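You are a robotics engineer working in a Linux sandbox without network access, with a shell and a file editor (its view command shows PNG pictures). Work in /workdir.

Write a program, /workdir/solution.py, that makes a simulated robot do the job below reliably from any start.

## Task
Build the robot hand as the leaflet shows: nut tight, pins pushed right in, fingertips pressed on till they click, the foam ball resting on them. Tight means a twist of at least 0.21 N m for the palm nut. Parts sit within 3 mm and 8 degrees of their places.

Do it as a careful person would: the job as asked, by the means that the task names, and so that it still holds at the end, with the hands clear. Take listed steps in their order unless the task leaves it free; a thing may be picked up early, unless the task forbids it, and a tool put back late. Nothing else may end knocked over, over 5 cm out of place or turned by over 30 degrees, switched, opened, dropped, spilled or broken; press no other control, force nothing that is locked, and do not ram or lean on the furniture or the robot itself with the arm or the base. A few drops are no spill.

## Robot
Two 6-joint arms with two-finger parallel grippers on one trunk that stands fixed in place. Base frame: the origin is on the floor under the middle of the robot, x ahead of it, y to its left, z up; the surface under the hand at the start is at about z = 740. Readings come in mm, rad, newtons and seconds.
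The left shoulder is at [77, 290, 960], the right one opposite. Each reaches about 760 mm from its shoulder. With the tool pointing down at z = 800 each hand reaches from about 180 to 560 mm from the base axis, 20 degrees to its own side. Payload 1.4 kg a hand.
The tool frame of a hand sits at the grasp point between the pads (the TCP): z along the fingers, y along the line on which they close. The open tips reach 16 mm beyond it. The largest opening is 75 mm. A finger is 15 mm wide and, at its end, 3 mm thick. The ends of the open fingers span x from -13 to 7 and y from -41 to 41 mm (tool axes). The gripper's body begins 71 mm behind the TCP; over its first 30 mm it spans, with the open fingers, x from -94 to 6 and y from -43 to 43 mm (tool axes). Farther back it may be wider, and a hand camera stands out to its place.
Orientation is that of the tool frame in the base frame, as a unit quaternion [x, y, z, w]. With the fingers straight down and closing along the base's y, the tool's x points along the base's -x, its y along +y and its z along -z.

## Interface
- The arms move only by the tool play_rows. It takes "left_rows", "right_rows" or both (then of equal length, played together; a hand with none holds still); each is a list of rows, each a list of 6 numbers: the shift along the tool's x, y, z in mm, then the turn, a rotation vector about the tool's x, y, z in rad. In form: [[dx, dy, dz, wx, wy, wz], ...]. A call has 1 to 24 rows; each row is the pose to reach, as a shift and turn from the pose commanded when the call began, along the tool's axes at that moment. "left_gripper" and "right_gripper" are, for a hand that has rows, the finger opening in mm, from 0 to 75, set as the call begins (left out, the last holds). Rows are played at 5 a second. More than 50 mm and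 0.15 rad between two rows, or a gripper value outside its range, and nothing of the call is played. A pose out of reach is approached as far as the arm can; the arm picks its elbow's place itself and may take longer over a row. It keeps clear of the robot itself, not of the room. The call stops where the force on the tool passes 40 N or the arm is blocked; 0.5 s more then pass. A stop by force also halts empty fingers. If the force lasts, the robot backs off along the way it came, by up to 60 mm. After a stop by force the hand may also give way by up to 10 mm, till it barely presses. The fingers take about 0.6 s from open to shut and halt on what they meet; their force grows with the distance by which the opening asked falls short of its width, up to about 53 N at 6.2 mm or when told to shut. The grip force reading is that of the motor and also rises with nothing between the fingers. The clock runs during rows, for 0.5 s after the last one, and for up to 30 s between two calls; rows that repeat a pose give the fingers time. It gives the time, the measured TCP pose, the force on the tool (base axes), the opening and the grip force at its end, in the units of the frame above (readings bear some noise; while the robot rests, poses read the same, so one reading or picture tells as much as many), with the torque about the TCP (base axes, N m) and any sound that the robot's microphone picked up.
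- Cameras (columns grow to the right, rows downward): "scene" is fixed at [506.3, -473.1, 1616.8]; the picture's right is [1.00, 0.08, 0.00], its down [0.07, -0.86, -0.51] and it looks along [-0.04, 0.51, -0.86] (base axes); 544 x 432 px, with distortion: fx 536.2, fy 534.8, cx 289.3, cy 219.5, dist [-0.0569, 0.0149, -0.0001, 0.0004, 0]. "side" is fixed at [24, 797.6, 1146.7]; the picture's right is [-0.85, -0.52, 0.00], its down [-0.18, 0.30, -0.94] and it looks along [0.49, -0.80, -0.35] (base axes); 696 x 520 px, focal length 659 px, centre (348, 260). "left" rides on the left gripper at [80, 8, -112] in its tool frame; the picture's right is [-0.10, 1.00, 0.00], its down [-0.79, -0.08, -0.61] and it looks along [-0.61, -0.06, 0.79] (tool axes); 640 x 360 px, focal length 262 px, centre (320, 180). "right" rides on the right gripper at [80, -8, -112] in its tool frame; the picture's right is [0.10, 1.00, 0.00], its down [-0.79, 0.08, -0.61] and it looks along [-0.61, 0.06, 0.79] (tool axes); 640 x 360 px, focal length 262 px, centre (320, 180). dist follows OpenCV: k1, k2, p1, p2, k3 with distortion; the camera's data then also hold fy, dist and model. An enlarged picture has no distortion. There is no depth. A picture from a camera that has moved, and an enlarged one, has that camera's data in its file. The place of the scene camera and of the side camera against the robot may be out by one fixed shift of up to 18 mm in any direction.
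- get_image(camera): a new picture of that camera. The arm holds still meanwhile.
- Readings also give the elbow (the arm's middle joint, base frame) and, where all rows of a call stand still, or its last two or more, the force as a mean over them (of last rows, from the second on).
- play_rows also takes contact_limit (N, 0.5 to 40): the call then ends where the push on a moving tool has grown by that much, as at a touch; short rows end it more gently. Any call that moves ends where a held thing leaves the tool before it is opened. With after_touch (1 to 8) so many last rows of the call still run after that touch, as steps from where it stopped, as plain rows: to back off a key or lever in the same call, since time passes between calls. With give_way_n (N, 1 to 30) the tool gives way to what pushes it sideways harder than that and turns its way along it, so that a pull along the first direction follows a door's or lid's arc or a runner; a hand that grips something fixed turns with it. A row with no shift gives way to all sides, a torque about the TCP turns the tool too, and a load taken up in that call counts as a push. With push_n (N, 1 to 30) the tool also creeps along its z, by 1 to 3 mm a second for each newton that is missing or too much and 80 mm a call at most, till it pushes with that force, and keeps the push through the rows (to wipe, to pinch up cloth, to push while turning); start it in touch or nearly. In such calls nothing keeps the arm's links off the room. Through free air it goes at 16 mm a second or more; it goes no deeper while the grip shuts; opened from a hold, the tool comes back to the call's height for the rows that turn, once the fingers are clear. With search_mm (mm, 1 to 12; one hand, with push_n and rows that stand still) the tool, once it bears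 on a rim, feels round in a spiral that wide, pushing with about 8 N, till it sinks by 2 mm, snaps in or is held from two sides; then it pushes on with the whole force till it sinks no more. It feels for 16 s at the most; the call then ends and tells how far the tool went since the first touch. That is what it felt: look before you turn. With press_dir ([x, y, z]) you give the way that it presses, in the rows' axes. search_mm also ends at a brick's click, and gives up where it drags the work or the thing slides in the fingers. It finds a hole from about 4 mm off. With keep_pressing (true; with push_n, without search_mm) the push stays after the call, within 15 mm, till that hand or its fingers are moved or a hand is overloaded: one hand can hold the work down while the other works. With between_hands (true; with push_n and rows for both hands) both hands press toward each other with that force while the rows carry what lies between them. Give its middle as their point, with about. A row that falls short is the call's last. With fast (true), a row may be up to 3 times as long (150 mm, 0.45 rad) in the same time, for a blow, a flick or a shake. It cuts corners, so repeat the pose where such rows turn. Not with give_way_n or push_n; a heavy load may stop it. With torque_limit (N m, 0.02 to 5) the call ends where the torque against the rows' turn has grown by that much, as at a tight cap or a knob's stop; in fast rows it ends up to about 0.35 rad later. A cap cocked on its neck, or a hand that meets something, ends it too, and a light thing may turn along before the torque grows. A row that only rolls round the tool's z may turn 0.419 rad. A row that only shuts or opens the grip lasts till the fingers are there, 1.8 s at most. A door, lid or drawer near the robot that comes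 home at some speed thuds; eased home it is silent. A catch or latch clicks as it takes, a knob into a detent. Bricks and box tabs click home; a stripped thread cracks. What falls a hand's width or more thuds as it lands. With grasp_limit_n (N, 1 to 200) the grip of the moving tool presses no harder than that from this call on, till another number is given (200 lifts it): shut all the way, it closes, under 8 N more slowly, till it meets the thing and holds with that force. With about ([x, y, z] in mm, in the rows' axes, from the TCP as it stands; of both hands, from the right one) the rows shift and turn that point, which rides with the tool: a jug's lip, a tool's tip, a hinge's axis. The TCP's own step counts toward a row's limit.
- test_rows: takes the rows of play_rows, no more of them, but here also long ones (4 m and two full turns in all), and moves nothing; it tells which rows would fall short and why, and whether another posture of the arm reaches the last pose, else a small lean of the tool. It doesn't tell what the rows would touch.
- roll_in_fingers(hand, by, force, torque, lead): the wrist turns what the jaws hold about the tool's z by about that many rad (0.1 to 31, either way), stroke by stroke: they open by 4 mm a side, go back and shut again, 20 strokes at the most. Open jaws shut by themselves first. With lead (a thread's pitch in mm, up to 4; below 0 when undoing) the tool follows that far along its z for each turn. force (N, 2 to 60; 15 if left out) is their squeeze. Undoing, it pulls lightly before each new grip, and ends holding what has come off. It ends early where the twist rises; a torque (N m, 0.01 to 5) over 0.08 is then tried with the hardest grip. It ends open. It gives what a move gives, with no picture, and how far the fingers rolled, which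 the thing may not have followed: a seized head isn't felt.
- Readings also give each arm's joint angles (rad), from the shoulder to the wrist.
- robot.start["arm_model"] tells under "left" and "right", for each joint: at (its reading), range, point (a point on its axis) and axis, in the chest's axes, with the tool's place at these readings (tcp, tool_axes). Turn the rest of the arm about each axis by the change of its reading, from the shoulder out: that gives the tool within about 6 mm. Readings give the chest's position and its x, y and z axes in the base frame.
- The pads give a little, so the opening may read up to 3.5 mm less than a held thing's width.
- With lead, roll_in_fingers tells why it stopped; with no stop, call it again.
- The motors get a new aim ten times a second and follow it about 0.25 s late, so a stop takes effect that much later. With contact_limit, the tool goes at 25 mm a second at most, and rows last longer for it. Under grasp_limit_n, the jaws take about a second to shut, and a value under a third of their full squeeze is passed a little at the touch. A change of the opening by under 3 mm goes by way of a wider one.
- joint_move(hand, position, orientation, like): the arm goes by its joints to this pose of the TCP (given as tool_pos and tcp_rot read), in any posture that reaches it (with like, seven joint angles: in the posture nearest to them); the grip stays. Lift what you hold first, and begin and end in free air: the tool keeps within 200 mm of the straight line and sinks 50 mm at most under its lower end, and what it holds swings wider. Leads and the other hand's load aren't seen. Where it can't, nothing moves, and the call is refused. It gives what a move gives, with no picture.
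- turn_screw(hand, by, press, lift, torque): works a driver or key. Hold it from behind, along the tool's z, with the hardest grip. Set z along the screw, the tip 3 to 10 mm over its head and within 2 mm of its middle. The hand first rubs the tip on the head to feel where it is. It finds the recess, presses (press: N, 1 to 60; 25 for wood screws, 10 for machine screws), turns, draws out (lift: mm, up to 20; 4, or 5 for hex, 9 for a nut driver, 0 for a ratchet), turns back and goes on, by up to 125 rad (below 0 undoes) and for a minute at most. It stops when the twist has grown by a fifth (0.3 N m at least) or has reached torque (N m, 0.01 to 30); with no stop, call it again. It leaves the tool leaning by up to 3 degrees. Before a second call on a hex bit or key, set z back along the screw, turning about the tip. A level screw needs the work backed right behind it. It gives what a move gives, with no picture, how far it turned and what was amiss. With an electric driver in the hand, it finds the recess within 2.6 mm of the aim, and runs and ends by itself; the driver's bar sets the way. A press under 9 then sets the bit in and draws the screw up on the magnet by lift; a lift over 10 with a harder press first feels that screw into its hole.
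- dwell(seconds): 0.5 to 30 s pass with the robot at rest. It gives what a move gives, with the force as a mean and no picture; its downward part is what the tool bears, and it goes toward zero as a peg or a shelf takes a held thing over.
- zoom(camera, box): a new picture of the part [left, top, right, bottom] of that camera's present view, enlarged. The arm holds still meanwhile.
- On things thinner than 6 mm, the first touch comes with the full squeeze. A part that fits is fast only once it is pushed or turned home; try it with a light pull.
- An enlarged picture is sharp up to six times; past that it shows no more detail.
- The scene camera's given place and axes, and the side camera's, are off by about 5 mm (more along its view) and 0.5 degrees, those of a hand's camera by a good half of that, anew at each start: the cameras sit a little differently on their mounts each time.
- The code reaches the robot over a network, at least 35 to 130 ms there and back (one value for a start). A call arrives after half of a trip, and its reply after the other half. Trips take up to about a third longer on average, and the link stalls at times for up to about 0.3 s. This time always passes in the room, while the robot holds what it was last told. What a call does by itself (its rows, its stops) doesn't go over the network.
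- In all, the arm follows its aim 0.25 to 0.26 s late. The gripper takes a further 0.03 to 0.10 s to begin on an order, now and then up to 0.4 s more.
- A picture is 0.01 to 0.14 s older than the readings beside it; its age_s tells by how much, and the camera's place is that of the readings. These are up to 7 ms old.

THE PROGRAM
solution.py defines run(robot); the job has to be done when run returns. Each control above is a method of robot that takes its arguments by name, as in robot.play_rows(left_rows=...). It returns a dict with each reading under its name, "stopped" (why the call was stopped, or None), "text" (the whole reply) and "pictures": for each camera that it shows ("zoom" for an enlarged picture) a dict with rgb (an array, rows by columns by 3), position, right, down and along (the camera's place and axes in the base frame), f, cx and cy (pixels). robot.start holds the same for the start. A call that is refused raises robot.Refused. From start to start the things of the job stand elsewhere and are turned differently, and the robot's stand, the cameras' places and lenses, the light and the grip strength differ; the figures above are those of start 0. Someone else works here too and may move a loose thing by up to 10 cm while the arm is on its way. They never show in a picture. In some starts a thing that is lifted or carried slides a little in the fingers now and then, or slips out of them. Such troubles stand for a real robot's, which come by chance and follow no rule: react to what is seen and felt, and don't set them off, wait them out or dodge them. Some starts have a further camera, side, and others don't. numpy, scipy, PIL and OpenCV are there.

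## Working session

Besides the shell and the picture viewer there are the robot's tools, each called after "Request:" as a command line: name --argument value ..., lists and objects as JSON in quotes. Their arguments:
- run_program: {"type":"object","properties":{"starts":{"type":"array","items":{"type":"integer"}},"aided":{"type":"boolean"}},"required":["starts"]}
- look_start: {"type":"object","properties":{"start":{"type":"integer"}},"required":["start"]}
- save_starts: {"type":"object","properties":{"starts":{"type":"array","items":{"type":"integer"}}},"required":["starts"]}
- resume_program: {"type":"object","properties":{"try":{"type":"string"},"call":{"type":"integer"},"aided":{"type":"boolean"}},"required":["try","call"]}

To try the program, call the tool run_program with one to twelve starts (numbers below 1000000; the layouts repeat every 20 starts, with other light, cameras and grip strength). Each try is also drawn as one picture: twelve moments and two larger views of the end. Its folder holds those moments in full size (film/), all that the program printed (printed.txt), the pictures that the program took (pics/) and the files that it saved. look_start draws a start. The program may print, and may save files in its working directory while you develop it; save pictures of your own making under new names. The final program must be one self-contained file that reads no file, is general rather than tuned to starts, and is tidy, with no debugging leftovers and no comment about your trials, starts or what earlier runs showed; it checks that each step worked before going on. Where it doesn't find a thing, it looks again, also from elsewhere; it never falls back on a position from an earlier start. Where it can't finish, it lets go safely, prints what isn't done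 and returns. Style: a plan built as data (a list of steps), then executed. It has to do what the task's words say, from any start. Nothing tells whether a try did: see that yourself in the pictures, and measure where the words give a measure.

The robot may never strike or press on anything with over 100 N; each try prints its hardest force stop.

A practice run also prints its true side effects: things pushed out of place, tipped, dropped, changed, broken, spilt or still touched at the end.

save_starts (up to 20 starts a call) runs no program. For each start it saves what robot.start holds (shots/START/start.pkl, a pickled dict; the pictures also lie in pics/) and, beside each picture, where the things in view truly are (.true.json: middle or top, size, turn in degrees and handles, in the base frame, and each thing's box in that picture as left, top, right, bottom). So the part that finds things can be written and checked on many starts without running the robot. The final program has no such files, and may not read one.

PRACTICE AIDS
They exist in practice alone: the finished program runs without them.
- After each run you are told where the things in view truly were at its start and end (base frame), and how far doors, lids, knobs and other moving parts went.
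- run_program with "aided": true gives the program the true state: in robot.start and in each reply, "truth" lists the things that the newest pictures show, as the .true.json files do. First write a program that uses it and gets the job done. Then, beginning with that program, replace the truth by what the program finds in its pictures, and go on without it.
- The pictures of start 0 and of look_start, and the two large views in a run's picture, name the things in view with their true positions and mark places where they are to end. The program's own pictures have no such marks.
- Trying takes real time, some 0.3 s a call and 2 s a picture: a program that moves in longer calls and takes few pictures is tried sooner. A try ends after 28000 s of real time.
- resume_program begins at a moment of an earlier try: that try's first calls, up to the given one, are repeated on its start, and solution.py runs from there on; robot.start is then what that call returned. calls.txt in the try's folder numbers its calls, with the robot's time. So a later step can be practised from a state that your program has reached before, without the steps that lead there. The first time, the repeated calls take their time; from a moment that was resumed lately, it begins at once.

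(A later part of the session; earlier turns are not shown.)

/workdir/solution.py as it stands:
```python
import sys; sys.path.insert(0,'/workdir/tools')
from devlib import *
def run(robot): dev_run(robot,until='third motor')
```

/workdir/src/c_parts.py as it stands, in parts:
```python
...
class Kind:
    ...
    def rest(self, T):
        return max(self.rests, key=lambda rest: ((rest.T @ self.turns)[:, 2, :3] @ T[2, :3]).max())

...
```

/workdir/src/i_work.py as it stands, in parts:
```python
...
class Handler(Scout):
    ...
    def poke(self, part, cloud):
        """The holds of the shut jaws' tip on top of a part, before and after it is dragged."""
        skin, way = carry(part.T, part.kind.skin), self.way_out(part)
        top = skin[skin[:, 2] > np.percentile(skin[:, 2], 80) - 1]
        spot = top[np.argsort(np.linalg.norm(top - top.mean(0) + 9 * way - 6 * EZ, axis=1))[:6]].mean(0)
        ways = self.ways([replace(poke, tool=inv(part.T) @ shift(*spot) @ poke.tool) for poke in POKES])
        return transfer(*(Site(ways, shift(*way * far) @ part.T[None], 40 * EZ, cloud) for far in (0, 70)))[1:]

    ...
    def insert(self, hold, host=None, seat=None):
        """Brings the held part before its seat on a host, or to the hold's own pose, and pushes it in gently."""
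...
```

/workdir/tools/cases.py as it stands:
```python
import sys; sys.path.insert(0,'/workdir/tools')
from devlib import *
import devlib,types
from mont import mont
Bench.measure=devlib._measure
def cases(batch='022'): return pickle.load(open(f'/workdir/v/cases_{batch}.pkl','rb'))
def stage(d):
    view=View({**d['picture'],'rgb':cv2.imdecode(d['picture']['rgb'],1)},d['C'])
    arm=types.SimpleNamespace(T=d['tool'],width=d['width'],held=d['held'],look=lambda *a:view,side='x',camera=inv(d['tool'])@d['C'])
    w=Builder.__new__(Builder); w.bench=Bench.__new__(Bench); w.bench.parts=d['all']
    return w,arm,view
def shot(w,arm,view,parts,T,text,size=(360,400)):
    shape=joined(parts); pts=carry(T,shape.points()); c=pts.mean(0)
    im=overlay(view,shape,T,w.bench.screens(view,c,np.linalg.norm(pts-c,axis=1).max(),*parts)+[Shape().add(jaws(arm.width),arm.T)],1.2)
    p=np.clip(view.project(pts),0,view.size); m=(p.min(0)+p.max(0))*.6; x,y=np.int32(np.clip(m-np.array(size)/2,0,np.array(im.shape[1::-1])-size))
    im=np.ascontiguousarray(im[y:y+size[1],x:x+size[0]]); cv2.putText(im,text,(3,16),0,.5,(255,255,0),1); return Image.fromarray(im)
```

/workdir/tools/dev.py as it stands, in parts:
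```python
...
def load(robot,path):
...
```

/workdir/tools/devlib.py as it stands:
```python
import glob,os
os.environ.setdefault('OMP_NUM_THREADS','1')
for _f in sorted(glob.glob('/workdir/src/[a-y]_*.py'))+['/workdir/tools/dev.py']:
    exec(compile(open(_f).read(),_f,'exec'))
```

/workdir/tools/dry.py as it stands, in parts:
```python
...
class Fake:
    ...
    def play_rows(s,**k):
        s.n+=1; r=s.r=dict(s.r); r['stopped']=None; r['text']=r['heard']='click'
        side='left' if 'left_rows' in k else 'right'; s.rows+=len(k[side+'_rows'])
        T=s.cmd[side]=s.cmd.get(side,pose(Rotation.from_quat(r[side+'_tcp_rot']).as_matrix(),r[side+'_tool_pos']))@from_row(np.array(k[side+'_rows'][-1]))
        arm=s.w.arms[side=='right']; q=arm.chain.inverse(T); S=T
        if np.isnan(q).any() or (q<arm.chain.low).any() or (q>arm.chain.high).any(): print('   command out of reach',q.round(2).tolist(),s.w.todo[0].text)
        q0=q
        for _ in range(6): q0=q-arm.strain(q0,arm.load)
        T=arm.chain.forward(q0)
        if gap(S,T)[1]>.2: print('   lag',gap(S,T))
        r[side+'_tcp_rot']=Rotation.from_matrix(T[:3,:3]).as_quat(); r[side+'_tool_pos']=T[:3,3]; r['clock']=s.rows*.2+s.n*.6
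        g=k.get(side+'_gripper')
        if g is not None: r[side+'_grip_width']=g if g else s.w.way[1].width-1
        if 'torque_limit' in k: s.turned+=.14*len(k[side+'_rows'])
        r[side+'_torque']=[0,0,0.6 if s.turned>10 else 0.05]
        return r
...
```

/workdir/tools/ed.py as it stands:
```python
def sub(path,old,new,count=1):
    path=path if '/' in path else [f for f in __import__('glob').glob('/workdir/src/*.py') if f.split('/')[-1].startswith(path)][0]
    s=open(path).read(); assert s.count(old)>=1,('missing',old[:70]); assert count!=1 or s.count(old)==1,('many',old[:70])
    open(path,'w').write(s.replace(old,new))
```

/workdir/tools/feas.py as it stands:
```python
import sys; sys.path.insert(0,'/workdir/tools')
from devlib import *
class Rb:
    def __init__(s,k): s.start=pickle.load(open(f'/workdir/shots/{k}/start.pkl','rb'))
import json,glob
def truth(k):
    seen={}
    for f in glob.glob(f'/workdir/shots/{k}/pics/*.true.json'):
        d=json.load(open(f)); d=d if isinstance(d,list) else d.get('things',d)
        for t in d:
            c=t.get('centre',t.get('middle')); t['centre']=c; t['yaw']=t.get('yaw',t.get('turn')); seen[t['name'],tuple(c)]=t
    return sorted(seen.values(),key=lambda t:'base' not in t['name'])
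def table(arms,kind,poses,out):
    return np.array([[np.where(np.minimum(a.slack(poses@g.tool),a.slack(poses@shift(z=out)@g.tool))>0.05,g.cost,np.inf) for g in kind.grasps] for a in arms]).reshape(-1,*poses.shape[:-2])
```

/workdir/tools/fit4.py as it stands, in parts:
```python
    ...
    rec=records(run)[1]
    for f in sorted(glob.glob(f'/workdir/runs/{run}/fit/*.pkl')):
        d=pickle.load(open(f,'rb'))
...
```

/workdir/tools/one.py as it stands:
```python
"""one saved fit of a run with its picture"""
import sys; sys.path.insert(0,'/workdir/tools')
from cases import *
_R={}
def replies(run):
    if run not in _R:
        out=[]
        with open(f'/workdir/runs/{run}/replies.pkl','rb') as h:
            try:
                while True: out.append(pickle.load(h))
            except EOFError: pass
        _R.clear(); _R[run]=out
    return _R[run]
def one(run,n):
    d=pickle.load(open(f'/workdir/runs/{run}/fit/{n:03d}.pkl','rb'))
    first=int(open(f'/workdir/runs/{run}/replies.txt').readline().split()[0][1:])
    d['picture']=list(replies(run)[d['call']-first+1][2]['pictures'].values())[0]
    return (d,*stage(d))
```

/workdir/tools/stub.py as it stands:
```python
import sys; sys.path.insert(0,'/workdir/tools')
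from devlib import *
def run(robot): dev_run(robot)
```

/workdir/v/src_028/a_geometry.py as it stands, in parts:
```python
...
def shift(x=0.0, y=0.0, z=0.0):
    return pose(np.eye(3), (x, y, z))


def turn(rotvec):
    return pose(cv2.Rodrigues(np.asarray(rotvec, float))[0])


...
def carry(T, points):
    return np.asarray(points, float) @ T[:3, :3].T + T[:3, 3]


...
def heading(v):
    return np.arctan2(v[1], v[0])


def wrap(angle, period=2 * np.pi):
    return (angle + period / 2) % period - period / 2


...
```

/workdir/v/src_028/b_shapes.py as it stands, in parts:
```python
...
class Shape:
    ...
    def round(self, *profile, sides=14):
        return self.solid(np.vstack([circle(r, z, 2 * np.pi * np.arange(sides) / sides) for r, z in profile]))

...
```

```bash
cd /workdir; for r in 81 101 61; do echo == $r; grep -v "  fit" runs/032_start$r/dev.txt | sed -n '/after count the/,/after stand/p' | grep -v " pin \|open 38" | cut -c1-130; grep "pick motor l" runs/032_start$r/dev.txt | head -1; done; cat > tools/drags.py <<'E'
import sys; sys.path.insert(0,'/workdir/tools')
from one import *
np.set_printoptions(suppress=True,precision=1,linewidth=200)
for run in sys.argv[1:]:
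    print(run)
    for f in sorted(glob.glob(f'/workdir/runs/{run}/fit/*.pkl'))[40:110]:
        d=pickle.load(open(f,'rb')); p=d['parts'][0]; c=carry(d['fit'].T,p.kind.middle)
        if p.kind is MOTOR and c[0]>680 and d['fit'].score>.55 and d['held'] is None and d['tool'][2,3]<(825 if c[2]>760 else 800):
            print(' ',d['call'],c,np.linalg.norm(c[:2]-(60,300)).round(),'axis',(heading(-d['fit'].T[:3,2])/DEG).round(),end=' ')
            R=replies(run)
            for i in range(d['call'],d['call']+9):
                n,k,r=R[i]
                if len(k.get('left_rows',[]))>5: print(np.round(r['left_tool_pos']),np.round(r['left_wrist_force'])[::2],end=' ')
            print()
E
python tools/drags.py 032_start81 032_start101 032_start61
```

```text
== 81
=== saved after count the parts t=105 cpu=21 69
!!! setback the motor had to be dragged within reach drag < unblock < fetch < put_aside < set_base < work
!!! setback the motor had to be dragged within reach drag < unblock < fetch < put_aside < set_base < work
  pick wrist base l lean 8 open 28 cost 0.01 w=7.7 at [470.4  93.5]
  put_down l lean 8 open 28 cost 0.01 at [371. -54.] yaw -74
=== saved after stand the wrist base within reach t=315 cpu=43 212
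  pick motor l lean 54 open 46 cost 0.73 w=25.0 at [770.9 200.9]
== 101
=== saved after count the parts t=106 cpu=22 69
!!! setback the motor had to be dragged within reach drag < unblock < fetch < put_aside < set_base < work
!!! setback the motor had to be dragged within reach drag < unblock < fetch < put_aside < set_base < work
!!! setback the motor had to be dragged within reach drag < unblock < fetch < put_aside < set_base < work
!!! setback the palm plate is not where it was sight < sight < reach_for < pick < g < fetch < put_aside < unblock < fetch < put_as
  pick palm plate l lean 22 open 48 cost 0.15 w=27.8 at [648.5 277. ]
  put_down l lean 22 open 48 cost 0.51 at [392. -75.] yaw -150
!!! setback the motor had to be dragged within reach drag < unblock < fetch < put_aside < set_base < work
  pick palm plate r lean -0 open 48 cost 0.01 w=27.8 at [391.3 -72.5]
  put_down r lean -0 open 48 cost 0.39 at [ 245. -348.] yaw 30
  pick wrist base l lean 8 open 28 cost 0.01 w=7.5 at [470.1 100.4]
  put_down l lean 8 open 28 cost 0.01 at [371. -33.] yaw -73
=== saved after stand the wrist base within reach t=484 cpu=70 318
  pick motor l lean 53 open 46 cost 0.54 w=24.9 at [749.7 214.6]
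== 61
=== saved after count the parts t=103 cpu=21 69
!!! setback the motor had to be dragged within reach drag < unblock < fetch < put_aside < set_base < work
!!! setback the motor had to be dragged within reach drag < unblock < fetch < put_aside < set_base < work
!!! setback the motor had to be dragged within reach drag < unblock < fetch < put_aside < set_base < work
  pick palm plate l lean 33 open 48 cost 0.22 w=27.9 at [697.5 328.5]
  put_down l lean 33 open 48 cost 0.66 at [392. -54.] yaw 60
!!! setback the motor had to be dragged within reach drag < unblock < fetch < put_aside < set_base < work
  pick palm plate r lean -0 open 48 cost 0.00 w=27.7 at [393.3 -55.1]
  put_down r lean -0 open 48 cost 0.31 at [ 287. -306.] yaw -60
  pick wrist base l lean 8 open 28 cost 0.01 w=7.7 at [489.6  93.2]
  put_down l lean 8 open 28 cost 0.01 at [392. -33.] yaw -73
=== saved after stand the wrist base within reach t=450 cpu=60 305
  pick motor l lean 53 open 46 cost 0.52 w=24.8 at [775.5 206. ]
032_start81
  79 [803.9 191.6 764.1] 752.0 axis -72.0 [797. 188. 788.] [-0.  5.] [760. 198. 786.] [ 1. -0.] 
  173 [779.7 198.  751.9] 727.0 axis -16.0 [778. 190. 768.] [1. 4.] [736. 200. 767.] [2. 2.] [714. 208. 771.] [1. 0.] 
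032_start101
  78 [803.9 200.6 763.9] 750.0 axis -68.0 [798. 190. 789.] [4. 3.] [760. 194. 786.] [-1.  1.] 
  167 [776.3 205.1 751.8] 723.0 axis -16.0 [771. 184. 769.] [3. 3.] [720. 199. 745.] [3. 0.] [708. 204. 774.] [ 1. -1.] 
  191 [770.3 207.  751.6] 716.0 axis -16.0 [765. 180. 767.] [2. 4.] [713. 196. 744.] [0. 3.] [703. 200. 773.] [ 2. -0.] 
  255 [762.5 210.2 751.7] 708.0 axis -15.0 [761. 194. 764.] [0. 4.] [721. 204. 765.] [3. 3.] [696. 212. 770.] [ 1. -0.] 
032_start61
  78 [822.3 193.  764.7] 770.0 axis -57.0 [797. 185. 788.] [2. 4.] [759. 192. 789.] [ 1. -1.] 
  174 [794.6 202.5 751.3] 741.0 axis -13.0 [772. 187. 769.] [2. 2.] [721. 200. 745.] [3. 1.] [709. 206. 773.] [ 2. -2.] 
  198 [790.1 201.1 751.5] 737.0 axis -14.0 [766. 184. 768.] [-2.  4.] [715. 200. 745.] [2. 0.] [703. 203. 774.] [ 1. -1.] 
  245 [784.6 204.8 752.3] 731.0 axis -14.0 [765. 193. 766.] [3. 3.] [724. 202. 765.] [2. 4.] [702. 208. 771.] [-0.  0.] [586. 227. 935.] [ 2. -0.] 
```

```bash
cd /workdir; python - <<'E'
import sys,re; sys.path.insert(0,'tools')
from ed import sub
sub('i_','''        rolls = part.kind.fold > 3 and abs(part.T[2, 2]) < 0.5
        return turn(EZ * (heading(way) - rolls * wrap(heading(way) - heading(part.T[:3, 2]), np.pi / 2)))[:3, 0]
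''','''        return turn(EZ * (heading(way) - part.rolls * wrap(heading(way) - heading(part.T[:3, 2]), np.pi / 2)))[:3, 0]
''')
sub('i_','''        ways = self.ways([replace(poke, tool=inv(part.T) @ shift(*spot) @ poke.tool) for poke in POKES])
''','''        place = inv(part.T) @ shift(*spot) @ turn(EZ * heading(way))
        ways = self.ways([replace(poke, tool=place @ poke.tool) for poke in POKES if part.rolls * abs(poke.tool[1, 2]) < 0.1])
''')
sub('h_','''        return self.kind.rest(self.T)
''','''        return self.kind.rest(self.T)

    @property
    def rolls(self):
        return self.kind.fold > 3 and abs(self.T[2, 2]) < 0.5
''')
sub('i_','part.kind.waist and abs(fit.T[2, 2]) < 0.5)','part.kind.waist and part.rolls)')
E
timeout 200 python tools/dry.py 1 | tail -3
```

```text
stand the wrist base within reach: the motor had to be dragged within reach
1 left 23 calls 9 looks 2 t 19 cpu 3
    drag < unblock < fetch < put_aside < set_base < work
```

Request:
run_program --starts '[1,21,41,101,61]'

```text
start 1: the program ran to its end; ended at 539 s after 379 calls; force stops 0; side effects: none; picture: runs/033_start1/film.png
truly, at the start (base frame, mm): wrist base middle [464.0, 92.0, 787.0], turned 76.0 degrees; palm plate middle [667.0, 316.0, 755.0], turned 132.0 degrees; finger motor middle [597.0, -92.0, 764.0], turned -58.0 degrees; robot finger middle [521.0, -202.0, 795.0], turned -32.0 degrees; knuckle pin middle [395.0, -14.0, 748.0], turned -158.0 degrees; finger motor middle [585.0, -6.0, 764.0], turned 117.0 degrees; robot finger middle [489.0, -253.0, 795.0], turned -32.0 degrees; knuckle pin middle [346.0, -34.0, 748.0], turned -135.0 degrees; finger motor middle [797.0, 188.0, 764.0], turned -94.0 degrees; robot finger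 middle [457.0, -304.0, 795.0], turned -32.0 degrees; knuckle pin middle [359.0, -106.0, 748.0], turned -120.0 degrees; small foam ball middle [370.0, -342.0, 765.0], turned -50.0 degrees; fingertip middle [661.0, -91.0, 750.0], turned 11.0 degrees; fingertip middle [534.0, -58.0, 750.0], turned -104.0 degrees; fingertip middle [422.0, -183.0, 750.0], turned -85.0 degrees; palm nut middle [597.0, 188.0, 747.0], turned 158.0 degrees
truly, at the end (base frame, mm): wrist base middle [359.0, -21.0, 787.0], turned 76.0 degrees; palm plate middle [667.0, 316.0, 755.0], turned 132.0 degrees; finger motor middle [337.0, -15.0, 794.0], turned -98.0 degrees; robot finger middle [521.0, -202.0, 795.0], turned -32.0 degrees; knuckle pin middle [465.0, -128.0, 748.0], turned 120.0 degrees; finger motor middle [365.0, -43.0, 794.0], turned 175.0 degrees; robot finger middle [489.0, -253.0, 795.0], turned -32.0 degrees; knuckle pin middle [505.0, 208.0, 748.0], turned -90.0 degrees; finger motor middle [375.0, -4.0, 794.0], turned -62.0 degrees; robot finger middle [457.0, -304.0, 795.0], turned -32.0 degrees; knuckle pin middle [237.0, -148.0, 748.0], turned -180.0 degrees; small foam ball middle [370.0, -342.0, 765.0], turned -50.0 degrees; fingertip middle [661.0, -91.0, 750.0], turned 11.0 degrees; fingertip middle [534.0, -58.0, 750.0], turned -104.0 degrees; fingertip middle [422.0, -183.0, 750.0], turned -85.0 degrees; palm nut middle [597.0, 188.0, 747.0], turned 158.0 degrees
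stand the wrist base within reach: the motor had to be dragged within reach
stand the wrist base within reach: the motor had to be dragged within reach

start 21: the program ran to its end; ended at 630 s after 455 calls; force stops 0; side effects: none; picture: runs/033_start21/film.png
truly, at the start (base frame, mm): wrist base middle [464.0, 92.0, 787.0], turned 76.0 degrees; palm plate middle [667.0, 316.0, 755.0], turned 132.0 degrees; finger motor middle [597.0, -92.0, 764.0], turned -58.0 degrees; robot finger middle [521.0, -202.0, 795.0], turned -32.0 degrees; knuckle pin middle [395.0, -14.0, 748.0], turned -158.0 degrees; finger motor middle [585.0, -6.0, 764.0], turned 117.0 degrees; robot finger middle [489.0, -253.0, 795.0], turned -32.0 degrees; knuckle pin middle [346.0, -34.0, 748.0], turned -135.0 degrees; finger motor middle [797.0, 188.0, 764.0], turned -94.0 degrees; robot finger middle [457.0, -304.0, 795.0], turned -32.0 degrees; knuckle pin middle [359.0, -106.0, 748.0], turned -120.0 degrees; small foam ball middle [370.0, -342.0, 765.0], turned -50.0 degrees; fingertip middle [661.0, -91.0, 750.0], turned 11.0 degrees; fingertip middle [534.0, -58.0, 750.0], turned -104.0 degrees; fingertip middle [422.0, -183.0, 750.0], turned -85.0 degrees; palm nut middle [597.0, 188.0, 747.0], turned 158.0 degrees
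truly, at the end (base frame, mm): wrist base middle [364.0, -39.0, 787.0], turned 76.0 degrees; palm plate middle [611.0, 55.0, 755.0], turned 120.0 degrees; finger motor middle [371.0, -61.0, 794.0], turned 8.0 degrees; robot finger middle [521.0, -202.0, 795.0], turned -32.0 degrees; knuckle pin middle [221.0, -82.0, 748.0], turned 180.0 degrees; finger motor middle [380.0, -22.0, 794.0], turned 157.0 degrees; robot finger middle [489.0, -253.0, 795.0], turned -32.0 degrees; knuckle pin middle [514.0, 186.0, 748.0], turned -90.0 degrees; finger motor middle [342.0, -33.0, 794.0], turned 6.0 degrees; robot finger middle [457.0, -304.0, 795.0], turned -32.0 degrees; knuckle pin middle [323.0, -273.0, 748.0], turned -90.0 degrees; small foam ball middle [370.0, -342.0, 765.0], turned -50.0 degrees; fingertip middle [661.0, -91.0, 750.0], turned 11.0 degrees; fingertip middle [534.0, -58.0, 750.0], turned -104.0 degrees; fingertip middle [422.0, -183.0, 750.0], turned -85.0 degrees; palm nut middle [597.0, 188.0, 747.0], turned 158.0 degrees
stand the wrist base within reach: the motor had to be dragged within reach
stand the wrist base within reach: the motor had to be dragged within reach

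start 41: the program ran to its end; ended at 636 s after 432 calls; force stops 0; side effects: none; picture: runs/033_start41/film.png
truly, at the start (base frame, mm): wrist base middle [464.0, 92.0, 787.0], turned 76.0 degrees; palm plate middle [667.0, 316.0, 755.0], turned 132.0 degrees; finger motor middle [597.0, -92.0, 764.0], turned -58.0 degrees; robot finger middle [521.0, -202.0, 795.0], turned -32.0 degrees; knuckle pin middle [395.0, -14.0, 748.0], turned -158.0 degrees; finger motor middle [585.0, -6.0, 764.0], turned 117.0 degrees; robot finger middle [489.0, -253.0, 795.0], turned -32.0 degrees; knuckle pin middle [346.0, -34.0, 748.0], turned -135.0 degrees; finger motor middle [797.0, 188.0, 764.0], turned -94.0 degrees; robot finger middle [457.0, -304.0, 795.0], turned -32.0 degrees; knuckle pin middle [359.0, -106.0, 748.0], turned -120.0 degrees; small foam ball middle [370.0, -342.0, 765.0], turned -50.0 degrees; fingertip middle [661.0, -91.0, 750.0], turned 11.0 degrees; fingertip middle [534.0, -58.0, 750.0], turned -104.0 degrees; fingertip middle [422.0, -183.0, 750.0], turned -85.0 degrees; palm nut middle [597.0, 188.0, 747.0], turned 158.0 degrees
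truly, at the end (base frame, mm): wrist base middle [363.0, -38.0, 787.0], turned 76.0 degrees; palm plate middle [243.0, -346.0, 755.0], turned -30.0 degrees; finger motor middle [370.0, -60.0, 794.0], turned 8.0 degrees; robot finger middle [521.0, -202.0, 795.0], turned -32.0 degrees; knuckle pin middle [219.0, -80.0, 748.0], turned 180.0 degrees; finger motor middle [341.0, -33.0, 794.0], turned 91.0 degrees; robot finger middle [489.0, -253.0, 795.0], turned -32.0 degrees; knuckle pin middle [515.0, 189.0, 748.0], turned -92.0 degrees; finger motor middle [379.0, -21.0, 794.0], turned -98.0 degrees; robot finger middle [457.0, -304.0, 795.0], turned -32.0 degrees; knuckle pin middle [321.0, -270.0, 748.0], turned -91.0 degrees; small foam ball middle [370.0, -342.0, 765.0], turned -50.0 degrees; fingertip middle [661.0, -91.0, 750.0], turned 11.0 degrees; fingertip middle [534.0, -58.0, 750.0], turned -104.0 degrees; fingertip middle [422.0, -183.0, 750.0], turned -85.0 degrees; palm nut middle [597.0, 188.0, 747.0], turned 158.0 degrees
stand the wrist base within reach: the motor had to be dragged within reach
stand the wrist base within reach: the motor had to be dragged within reach

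start 101: the program ran to its end; ended at 565 s after 395 calls; force stops 0; side effects: none; picture: runs/033_start101/film.png
truly, at the start (base frame, mm): wrist base middle [464.0, 92.0, 787.0], turned 76.0 degrees; palm plate middle [667.0, 316.0, 755.0], turned 132.0 degrees; finger motor middle [597.0, -92.0, 764.0], turned -58.0 degrees; robot finger middle [521.0, -202.0, 795.0], turned -32.0 degrees; knuckle pin middle [395.0, -14.0, 748.0], turned -158.0 degrees; finger motor middle [585.0, -6.0, 764.0], turned 117.0 degrees; robot finger middle [489.0, -253.0, 795.0], turned -32.0 degrees; knuckle pin middle [346.0, -34.0, 748.0], turned -135.0 degrees; finger motor middle [797.0, 188.0, 764.0], turned -94.0 degrees; robot finger middle [457.0, -304.0, 795.0], turned -32.0 degrees; knuckle pin middle [359.0, -106.0, 748.0], turned -120.0 degrees; small foam ball middle [370.0, -342.0, 765.0], turned -50.0 degrees; fingertip middle [661.0, -91.0, 750.0], turned 11.0 degrees; fingertip middle [534.0, -58.0, 750.0], turned -104.0 degrees; fingertip middle [422.0, -183.0, 750.0], turned -85.0 degrees; palm nut middle [597.0, 188.0, 747.0], turned 158.0 degrees
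truly, at the end (base frame, mm): wrist base middle [363.0, -38.0, 787.0], turned 76.0 degrees; palm plate middle [667.0, 316.0, 755.0], turned 132.0 degrees; finger motor middle [369.0, -60.0, 794.0], turned 11.0 degrees; robot finger middle [521.0, -202.0, 795.0], turned -32.0 degrees; knuckle pin middle [240.0, -123.0, 748.0], turned 180.0 degrees; finger motor middle [340.0, -32.0, 794.0], turned 98.0 degrees; robot finger middle [489.0, -253.0, 795.0], turned -32.0 degrees; knuckle pin middle [511.0, 190.0, 748.0], turned -90.0 degrees; finger motor middle [379.0, -21.0, 794.0], turned 78.0 degrees; robot finger middle [457.0, -304.0, 795.0], turned -32.0 degrees; knuckle pin middle [318.0, -271.0, 748.0], turned -90.0 degrees; small foam ball middle [370.0, -342.0, 765.0], turned -50.0 degrees; fingertip middle [661.0, -91.0, 750.0], turned 11.0 degrees; fingertip middle [534.0, -58.0, 750.0], turned -104.0 degrees; fingertip middle [422.0, -183.0, 750.0], turned -85.0 degrees; palm nut middle [597.0, 188.0, 747.0], turned 158.0 degrees
stand the wrist base within reach: the motor had to be dragged within reach
stand the wrist base within reach: the motor had to be dragged within reach

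start 61: the program ran to its end; ended at 624 s after 438 calls; force stops 0; side effects: none; picture: runs/033_start61/film.png
truly, at the start (base frame, mm): wrist base middle [464.0, 92.0, 787.0], turned 76.0 degrees; palm plate middle [667.0, 316.0, 755.0], turned 132.0 degrees; finger motor middle [597.0, -92.0, 764.0], turned -58.0 degrees; robot finger middle [521.0, -202.0, 795.0], turned -32.0 degrees; knuckle pin middle [395.0, -14.0, 748.0], turned -158.0 degrees; finger motor middle [585.0, -6.0, 764.0], turned 117.0 degrees; robot finger middle [489.0, -253.0, 795.0], turned -32.0 degrees; knuckle pin middle [346.0, -34.0, 748.0], turned -135.0 degrees; finger motor middle [797.0, 188.0, 764.0], turned -94.0 degrees; robot finger middle [457.0, -304.0, 795.0], turned -32.0 degrees; knuckle pin middle [359.0, -106.0, 748.0], turned -120.0 degrees; small foam ball middle [370.0, -342.0, 765.0], turned -50.0 degrees; fingertip middle [661.0, -91.0, 750.0], turned 11.0 degrees; fingertip middle [534.0, -58.0, 750.0], turned -104.0 degrees; fingertip middle [422.0, -183.0, 750.0], turned -85.0 degrees; palm nut middle [597.0, 188.0, 747.0], turned 158.0 degrees
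truly, at the end (base frame, mm): wrist base middle [364.0, -30.0, 787.0], turned 76.0 degrees; palm plate middle [246.0, -305.0, 755.0], turned 89.0 degrees; finger motor middle [370.0, -52.0, 794.0], turned 12.0 degrees; robot finger middle [521.0, -202.0, 795.0], turned -32.0 degrees; knuckle pin middle [260.0, -136.0, 748.0], turned -151.0 degrees; finger motor middle [341.0, -24.0, 794.0], turned 99.0 degrees; robot finger middle [489.0, -253.0, 795.0], turned -32.0 degrees; knuckle pin middle [219.0, -72.0, 748.0], turned 179.0 degrees; finger motor middle [379.0, -13.0, 794.0], turned -4.0 degrees; robot finger middle [457.0, -304.0, 795.0], turned -32.0 degrees; knuckle pin middle [488.0, -120.0, 748.0], turned -31.0 degrees; small foam ball middle [370.0, -342.0, 765.0], turned -50.0 degrees; fingertip middle [661.0, -91.0, 750.0], turned 11.0 degrees; fingertip middle [534.0, -58.0, 750.0], turned -104.0 degrees; fingertip middle [422.0, -183.0, 750.0], turned -85.0 degrees; palm nut middle [597.0, 188.0, 747.0], turned 158.0 degrees
stand the wrist base within reach: the motor had to be dragged within reach
stand the wrist base within reach: the motor had to be dragged within reach
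```

```bash
cd /workdir; for r in 1 21 41 101 61; do echo == $r; grep -v "  fit" runs/033_start$r/dev.txt | sed -n '/after count the/,/after stand/p' | grep -v " pin \|open 38\|saved" | cut -c1-130; done; python tools/drags.py 033_start{1,21,41,101,61}
```

```text
== 1
!!! setback the motor had to be dragged within reach drag < unblock < fetch < put_aside < set_base < work
!!! setback the motor had to be dragged within reach drag < unblock < fetch < put_aside < set_base < work
  pick wrist base l lean 8 open 28 cost 0.01 w=7.7 at [454.6  82.1]
  put_down l lean 8 open 28 cost 0.01 at [350. -33.] yaw -74
== 21
!!! setback the motor had to be dragged within reach drag < unblock < fetch < put_aside < set_base < work
  pick palm plate l lean 33 open 48 cost 0.22 w=27.9 at [678.5 311.1]
  put_down l lean 33 open 48 cost 0.64 at [413. -75.] yaw 60
!!! setback the motor had to be dragged within reach drag < unblock < fetch < put_aside < set_base < work
  pick palm plate l lean 33 open 48 cost 0.17 w=27.9 at [411.5 -75.3]
  put_down l lean 33 open 48 cost 0.60 at [665. 282.] yaw 90
  pick wrist base l lean 8 open 28 cost 0.01 w=7.6 at [468.   80.2]
  put_down l lean 8 open 28 cost 0.01 at [371. -54.] yaw -73
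== 41
!!! setback the motor had to be dragged within reach drag < unblock < fetch < put_aside < set_base < work
  pick palm plate l lean 33 open 48 cost 0.29 w=27.9 at [677.8 332.7]
  put_down l lean 33 open 48 cost 0.67 at [371. -54.] yaw 60
!!! setback the motor had to be dragged within reach drag < unblock < fetch < put_aside < set_base < work
  pick palm plate r lean -11 open 48 cost 0.05 w=27.7 at [372.3 -56.2]
  put_down r lean -11 open 48 cost 0.36 at [ 245. -348.] yaw 60
  pick wrist base l lean 8 open 28 cost 0.01 w=7.6 at [468.8  99.9]
  put_down l lean 8 open 28 cost 0.01 at [371. -33.] yaw -73
== 101
!!! setback the motor had to be dragged within reach drag < unblock < fetch < put_aside < set_base < work
!!! setback the motor had to be dragged within reach drag < unblock < fetch < put_aside < set_base < work
  pick wrist base l lean 8 open 28 cost 0.01 w=7.5 at [470.1 100.4]
  put_down l lean 8 open 28 cost 0.01 at [371. -33.] yaw -73
== 61
!!! setback the motor had to be dragged within reach drag < unblock < fetch < put_aside < set_base < work
  pick palm plate l lean 33 open 48 cost 0.25 w=27.9 at [697.5 328.5]
  put_down l lean 33 open 48 cost 0.66 at [371. -33.] yaw 60
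!!! setback the motor had to be dragged within reach drag < unblock < fetch < put_aside < set_base < work
  pick palm plate r lean -0 open 48 cost 0.00 w=27.5 at [371.7 -33.7]
  put_down r lean -0 open 48 cost 0.32 at [ 287. -306.] yaw -60
  pick wrist base l lean 8 open 28 cost 0.01 w=7.7 at [489.6  93.2]
  put_down l lean 8 open 28 cost 0.01 at [392. -33.] yaw -73
033_start1
  78 [787.9 175.3 763.7] 739.0 axis -64.0 [795. 184. 789.] [-2.  4.] [782. 187. 792.] [3. 4.] [757. 192. 789.] [-2.  1.] 
  171 [763.  181.4 750.6] 713.0 axis -15.0 [775. 185. 767.] [2. 2.] [734. 194. 767.] [1. 2.] [711. 200. 772.] [ 2. -0.] 
033_start21
  80 [801.8 178.2 763.3] 752.0 axis -75.0 [797. 186. 788.] [-1.  4.] [761. 194. 788.] [ 2. -0.] 
  195 [777.2 186.9 750.8] 726.0 axis -15.0 [777. 191. 765.] [-1.  4.] [736. 202. 765.] [2. 3.] [714. 210. 769.] [ 2. -1.] 
033_start41
  78 [802.  197.3 763.7] 749.0 axis -55.0 [794. 184. 789.] [-2.  4.] [756. 192. 787.] [ 2. -0.] 
  198 [775.4 204.2 752.5] 722.0 axis -14.0 [776. 188. 764.] [-3.  5.] [735. 195. 765.] [4. 2.] [711. 202. 768.] [ 0. -1.] 
033_start101
  78 [803.1 197.3 763.7] 750.0 axis -53.0 [795. 184. 788.] [-5.  5.] [783. 186. 791.] [4. 3.] [758. 189. 788.] [ 2. -0.] 
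  170 [776.9 212.4 751.8] 722.0 axis -8.0 [773. 195. 768.] [3. 3.] [732. 204. 767.] [2. 2.] [709. 208. 774.] [ 3. -1.] 
033_start61
  78 [821.9 193.  763.5] 769.0 axis -56.0 [797. 184. 789.] [2. 3.] [784. 187. 790.] [1. 4.] [759. 190. 788.] [ 3. -2.] 
  193 [796.8 203.4 751.3] 743.0 axis -11.0 [778. 191. 765.] [-2.  5.] [736. 198. 765.] [2. 2.] [714. 205. 768.] [ 1. -1.] 
```

```bash
cd /workdir; grep -A1 "pick palm plate" runs/033_start21/dev.txt | grep -v fit| cut -c1-100; cp tools/stub.py solution.py; mkdir -p v/src_033; cp src/*.py v/src_033/
```

```text
  pick palm plate l lean 33 open 48 cost 0.22 w=27.9 at [678.5 311.1]
--
  pick palm plate l lean 33 open 48 cost 0.17 w=27.9 at [411.5 -75.3]
--
  pick palm plate l lean 33 open 48 cost 0.17 w=27.9 at [665.5 281.5]
```

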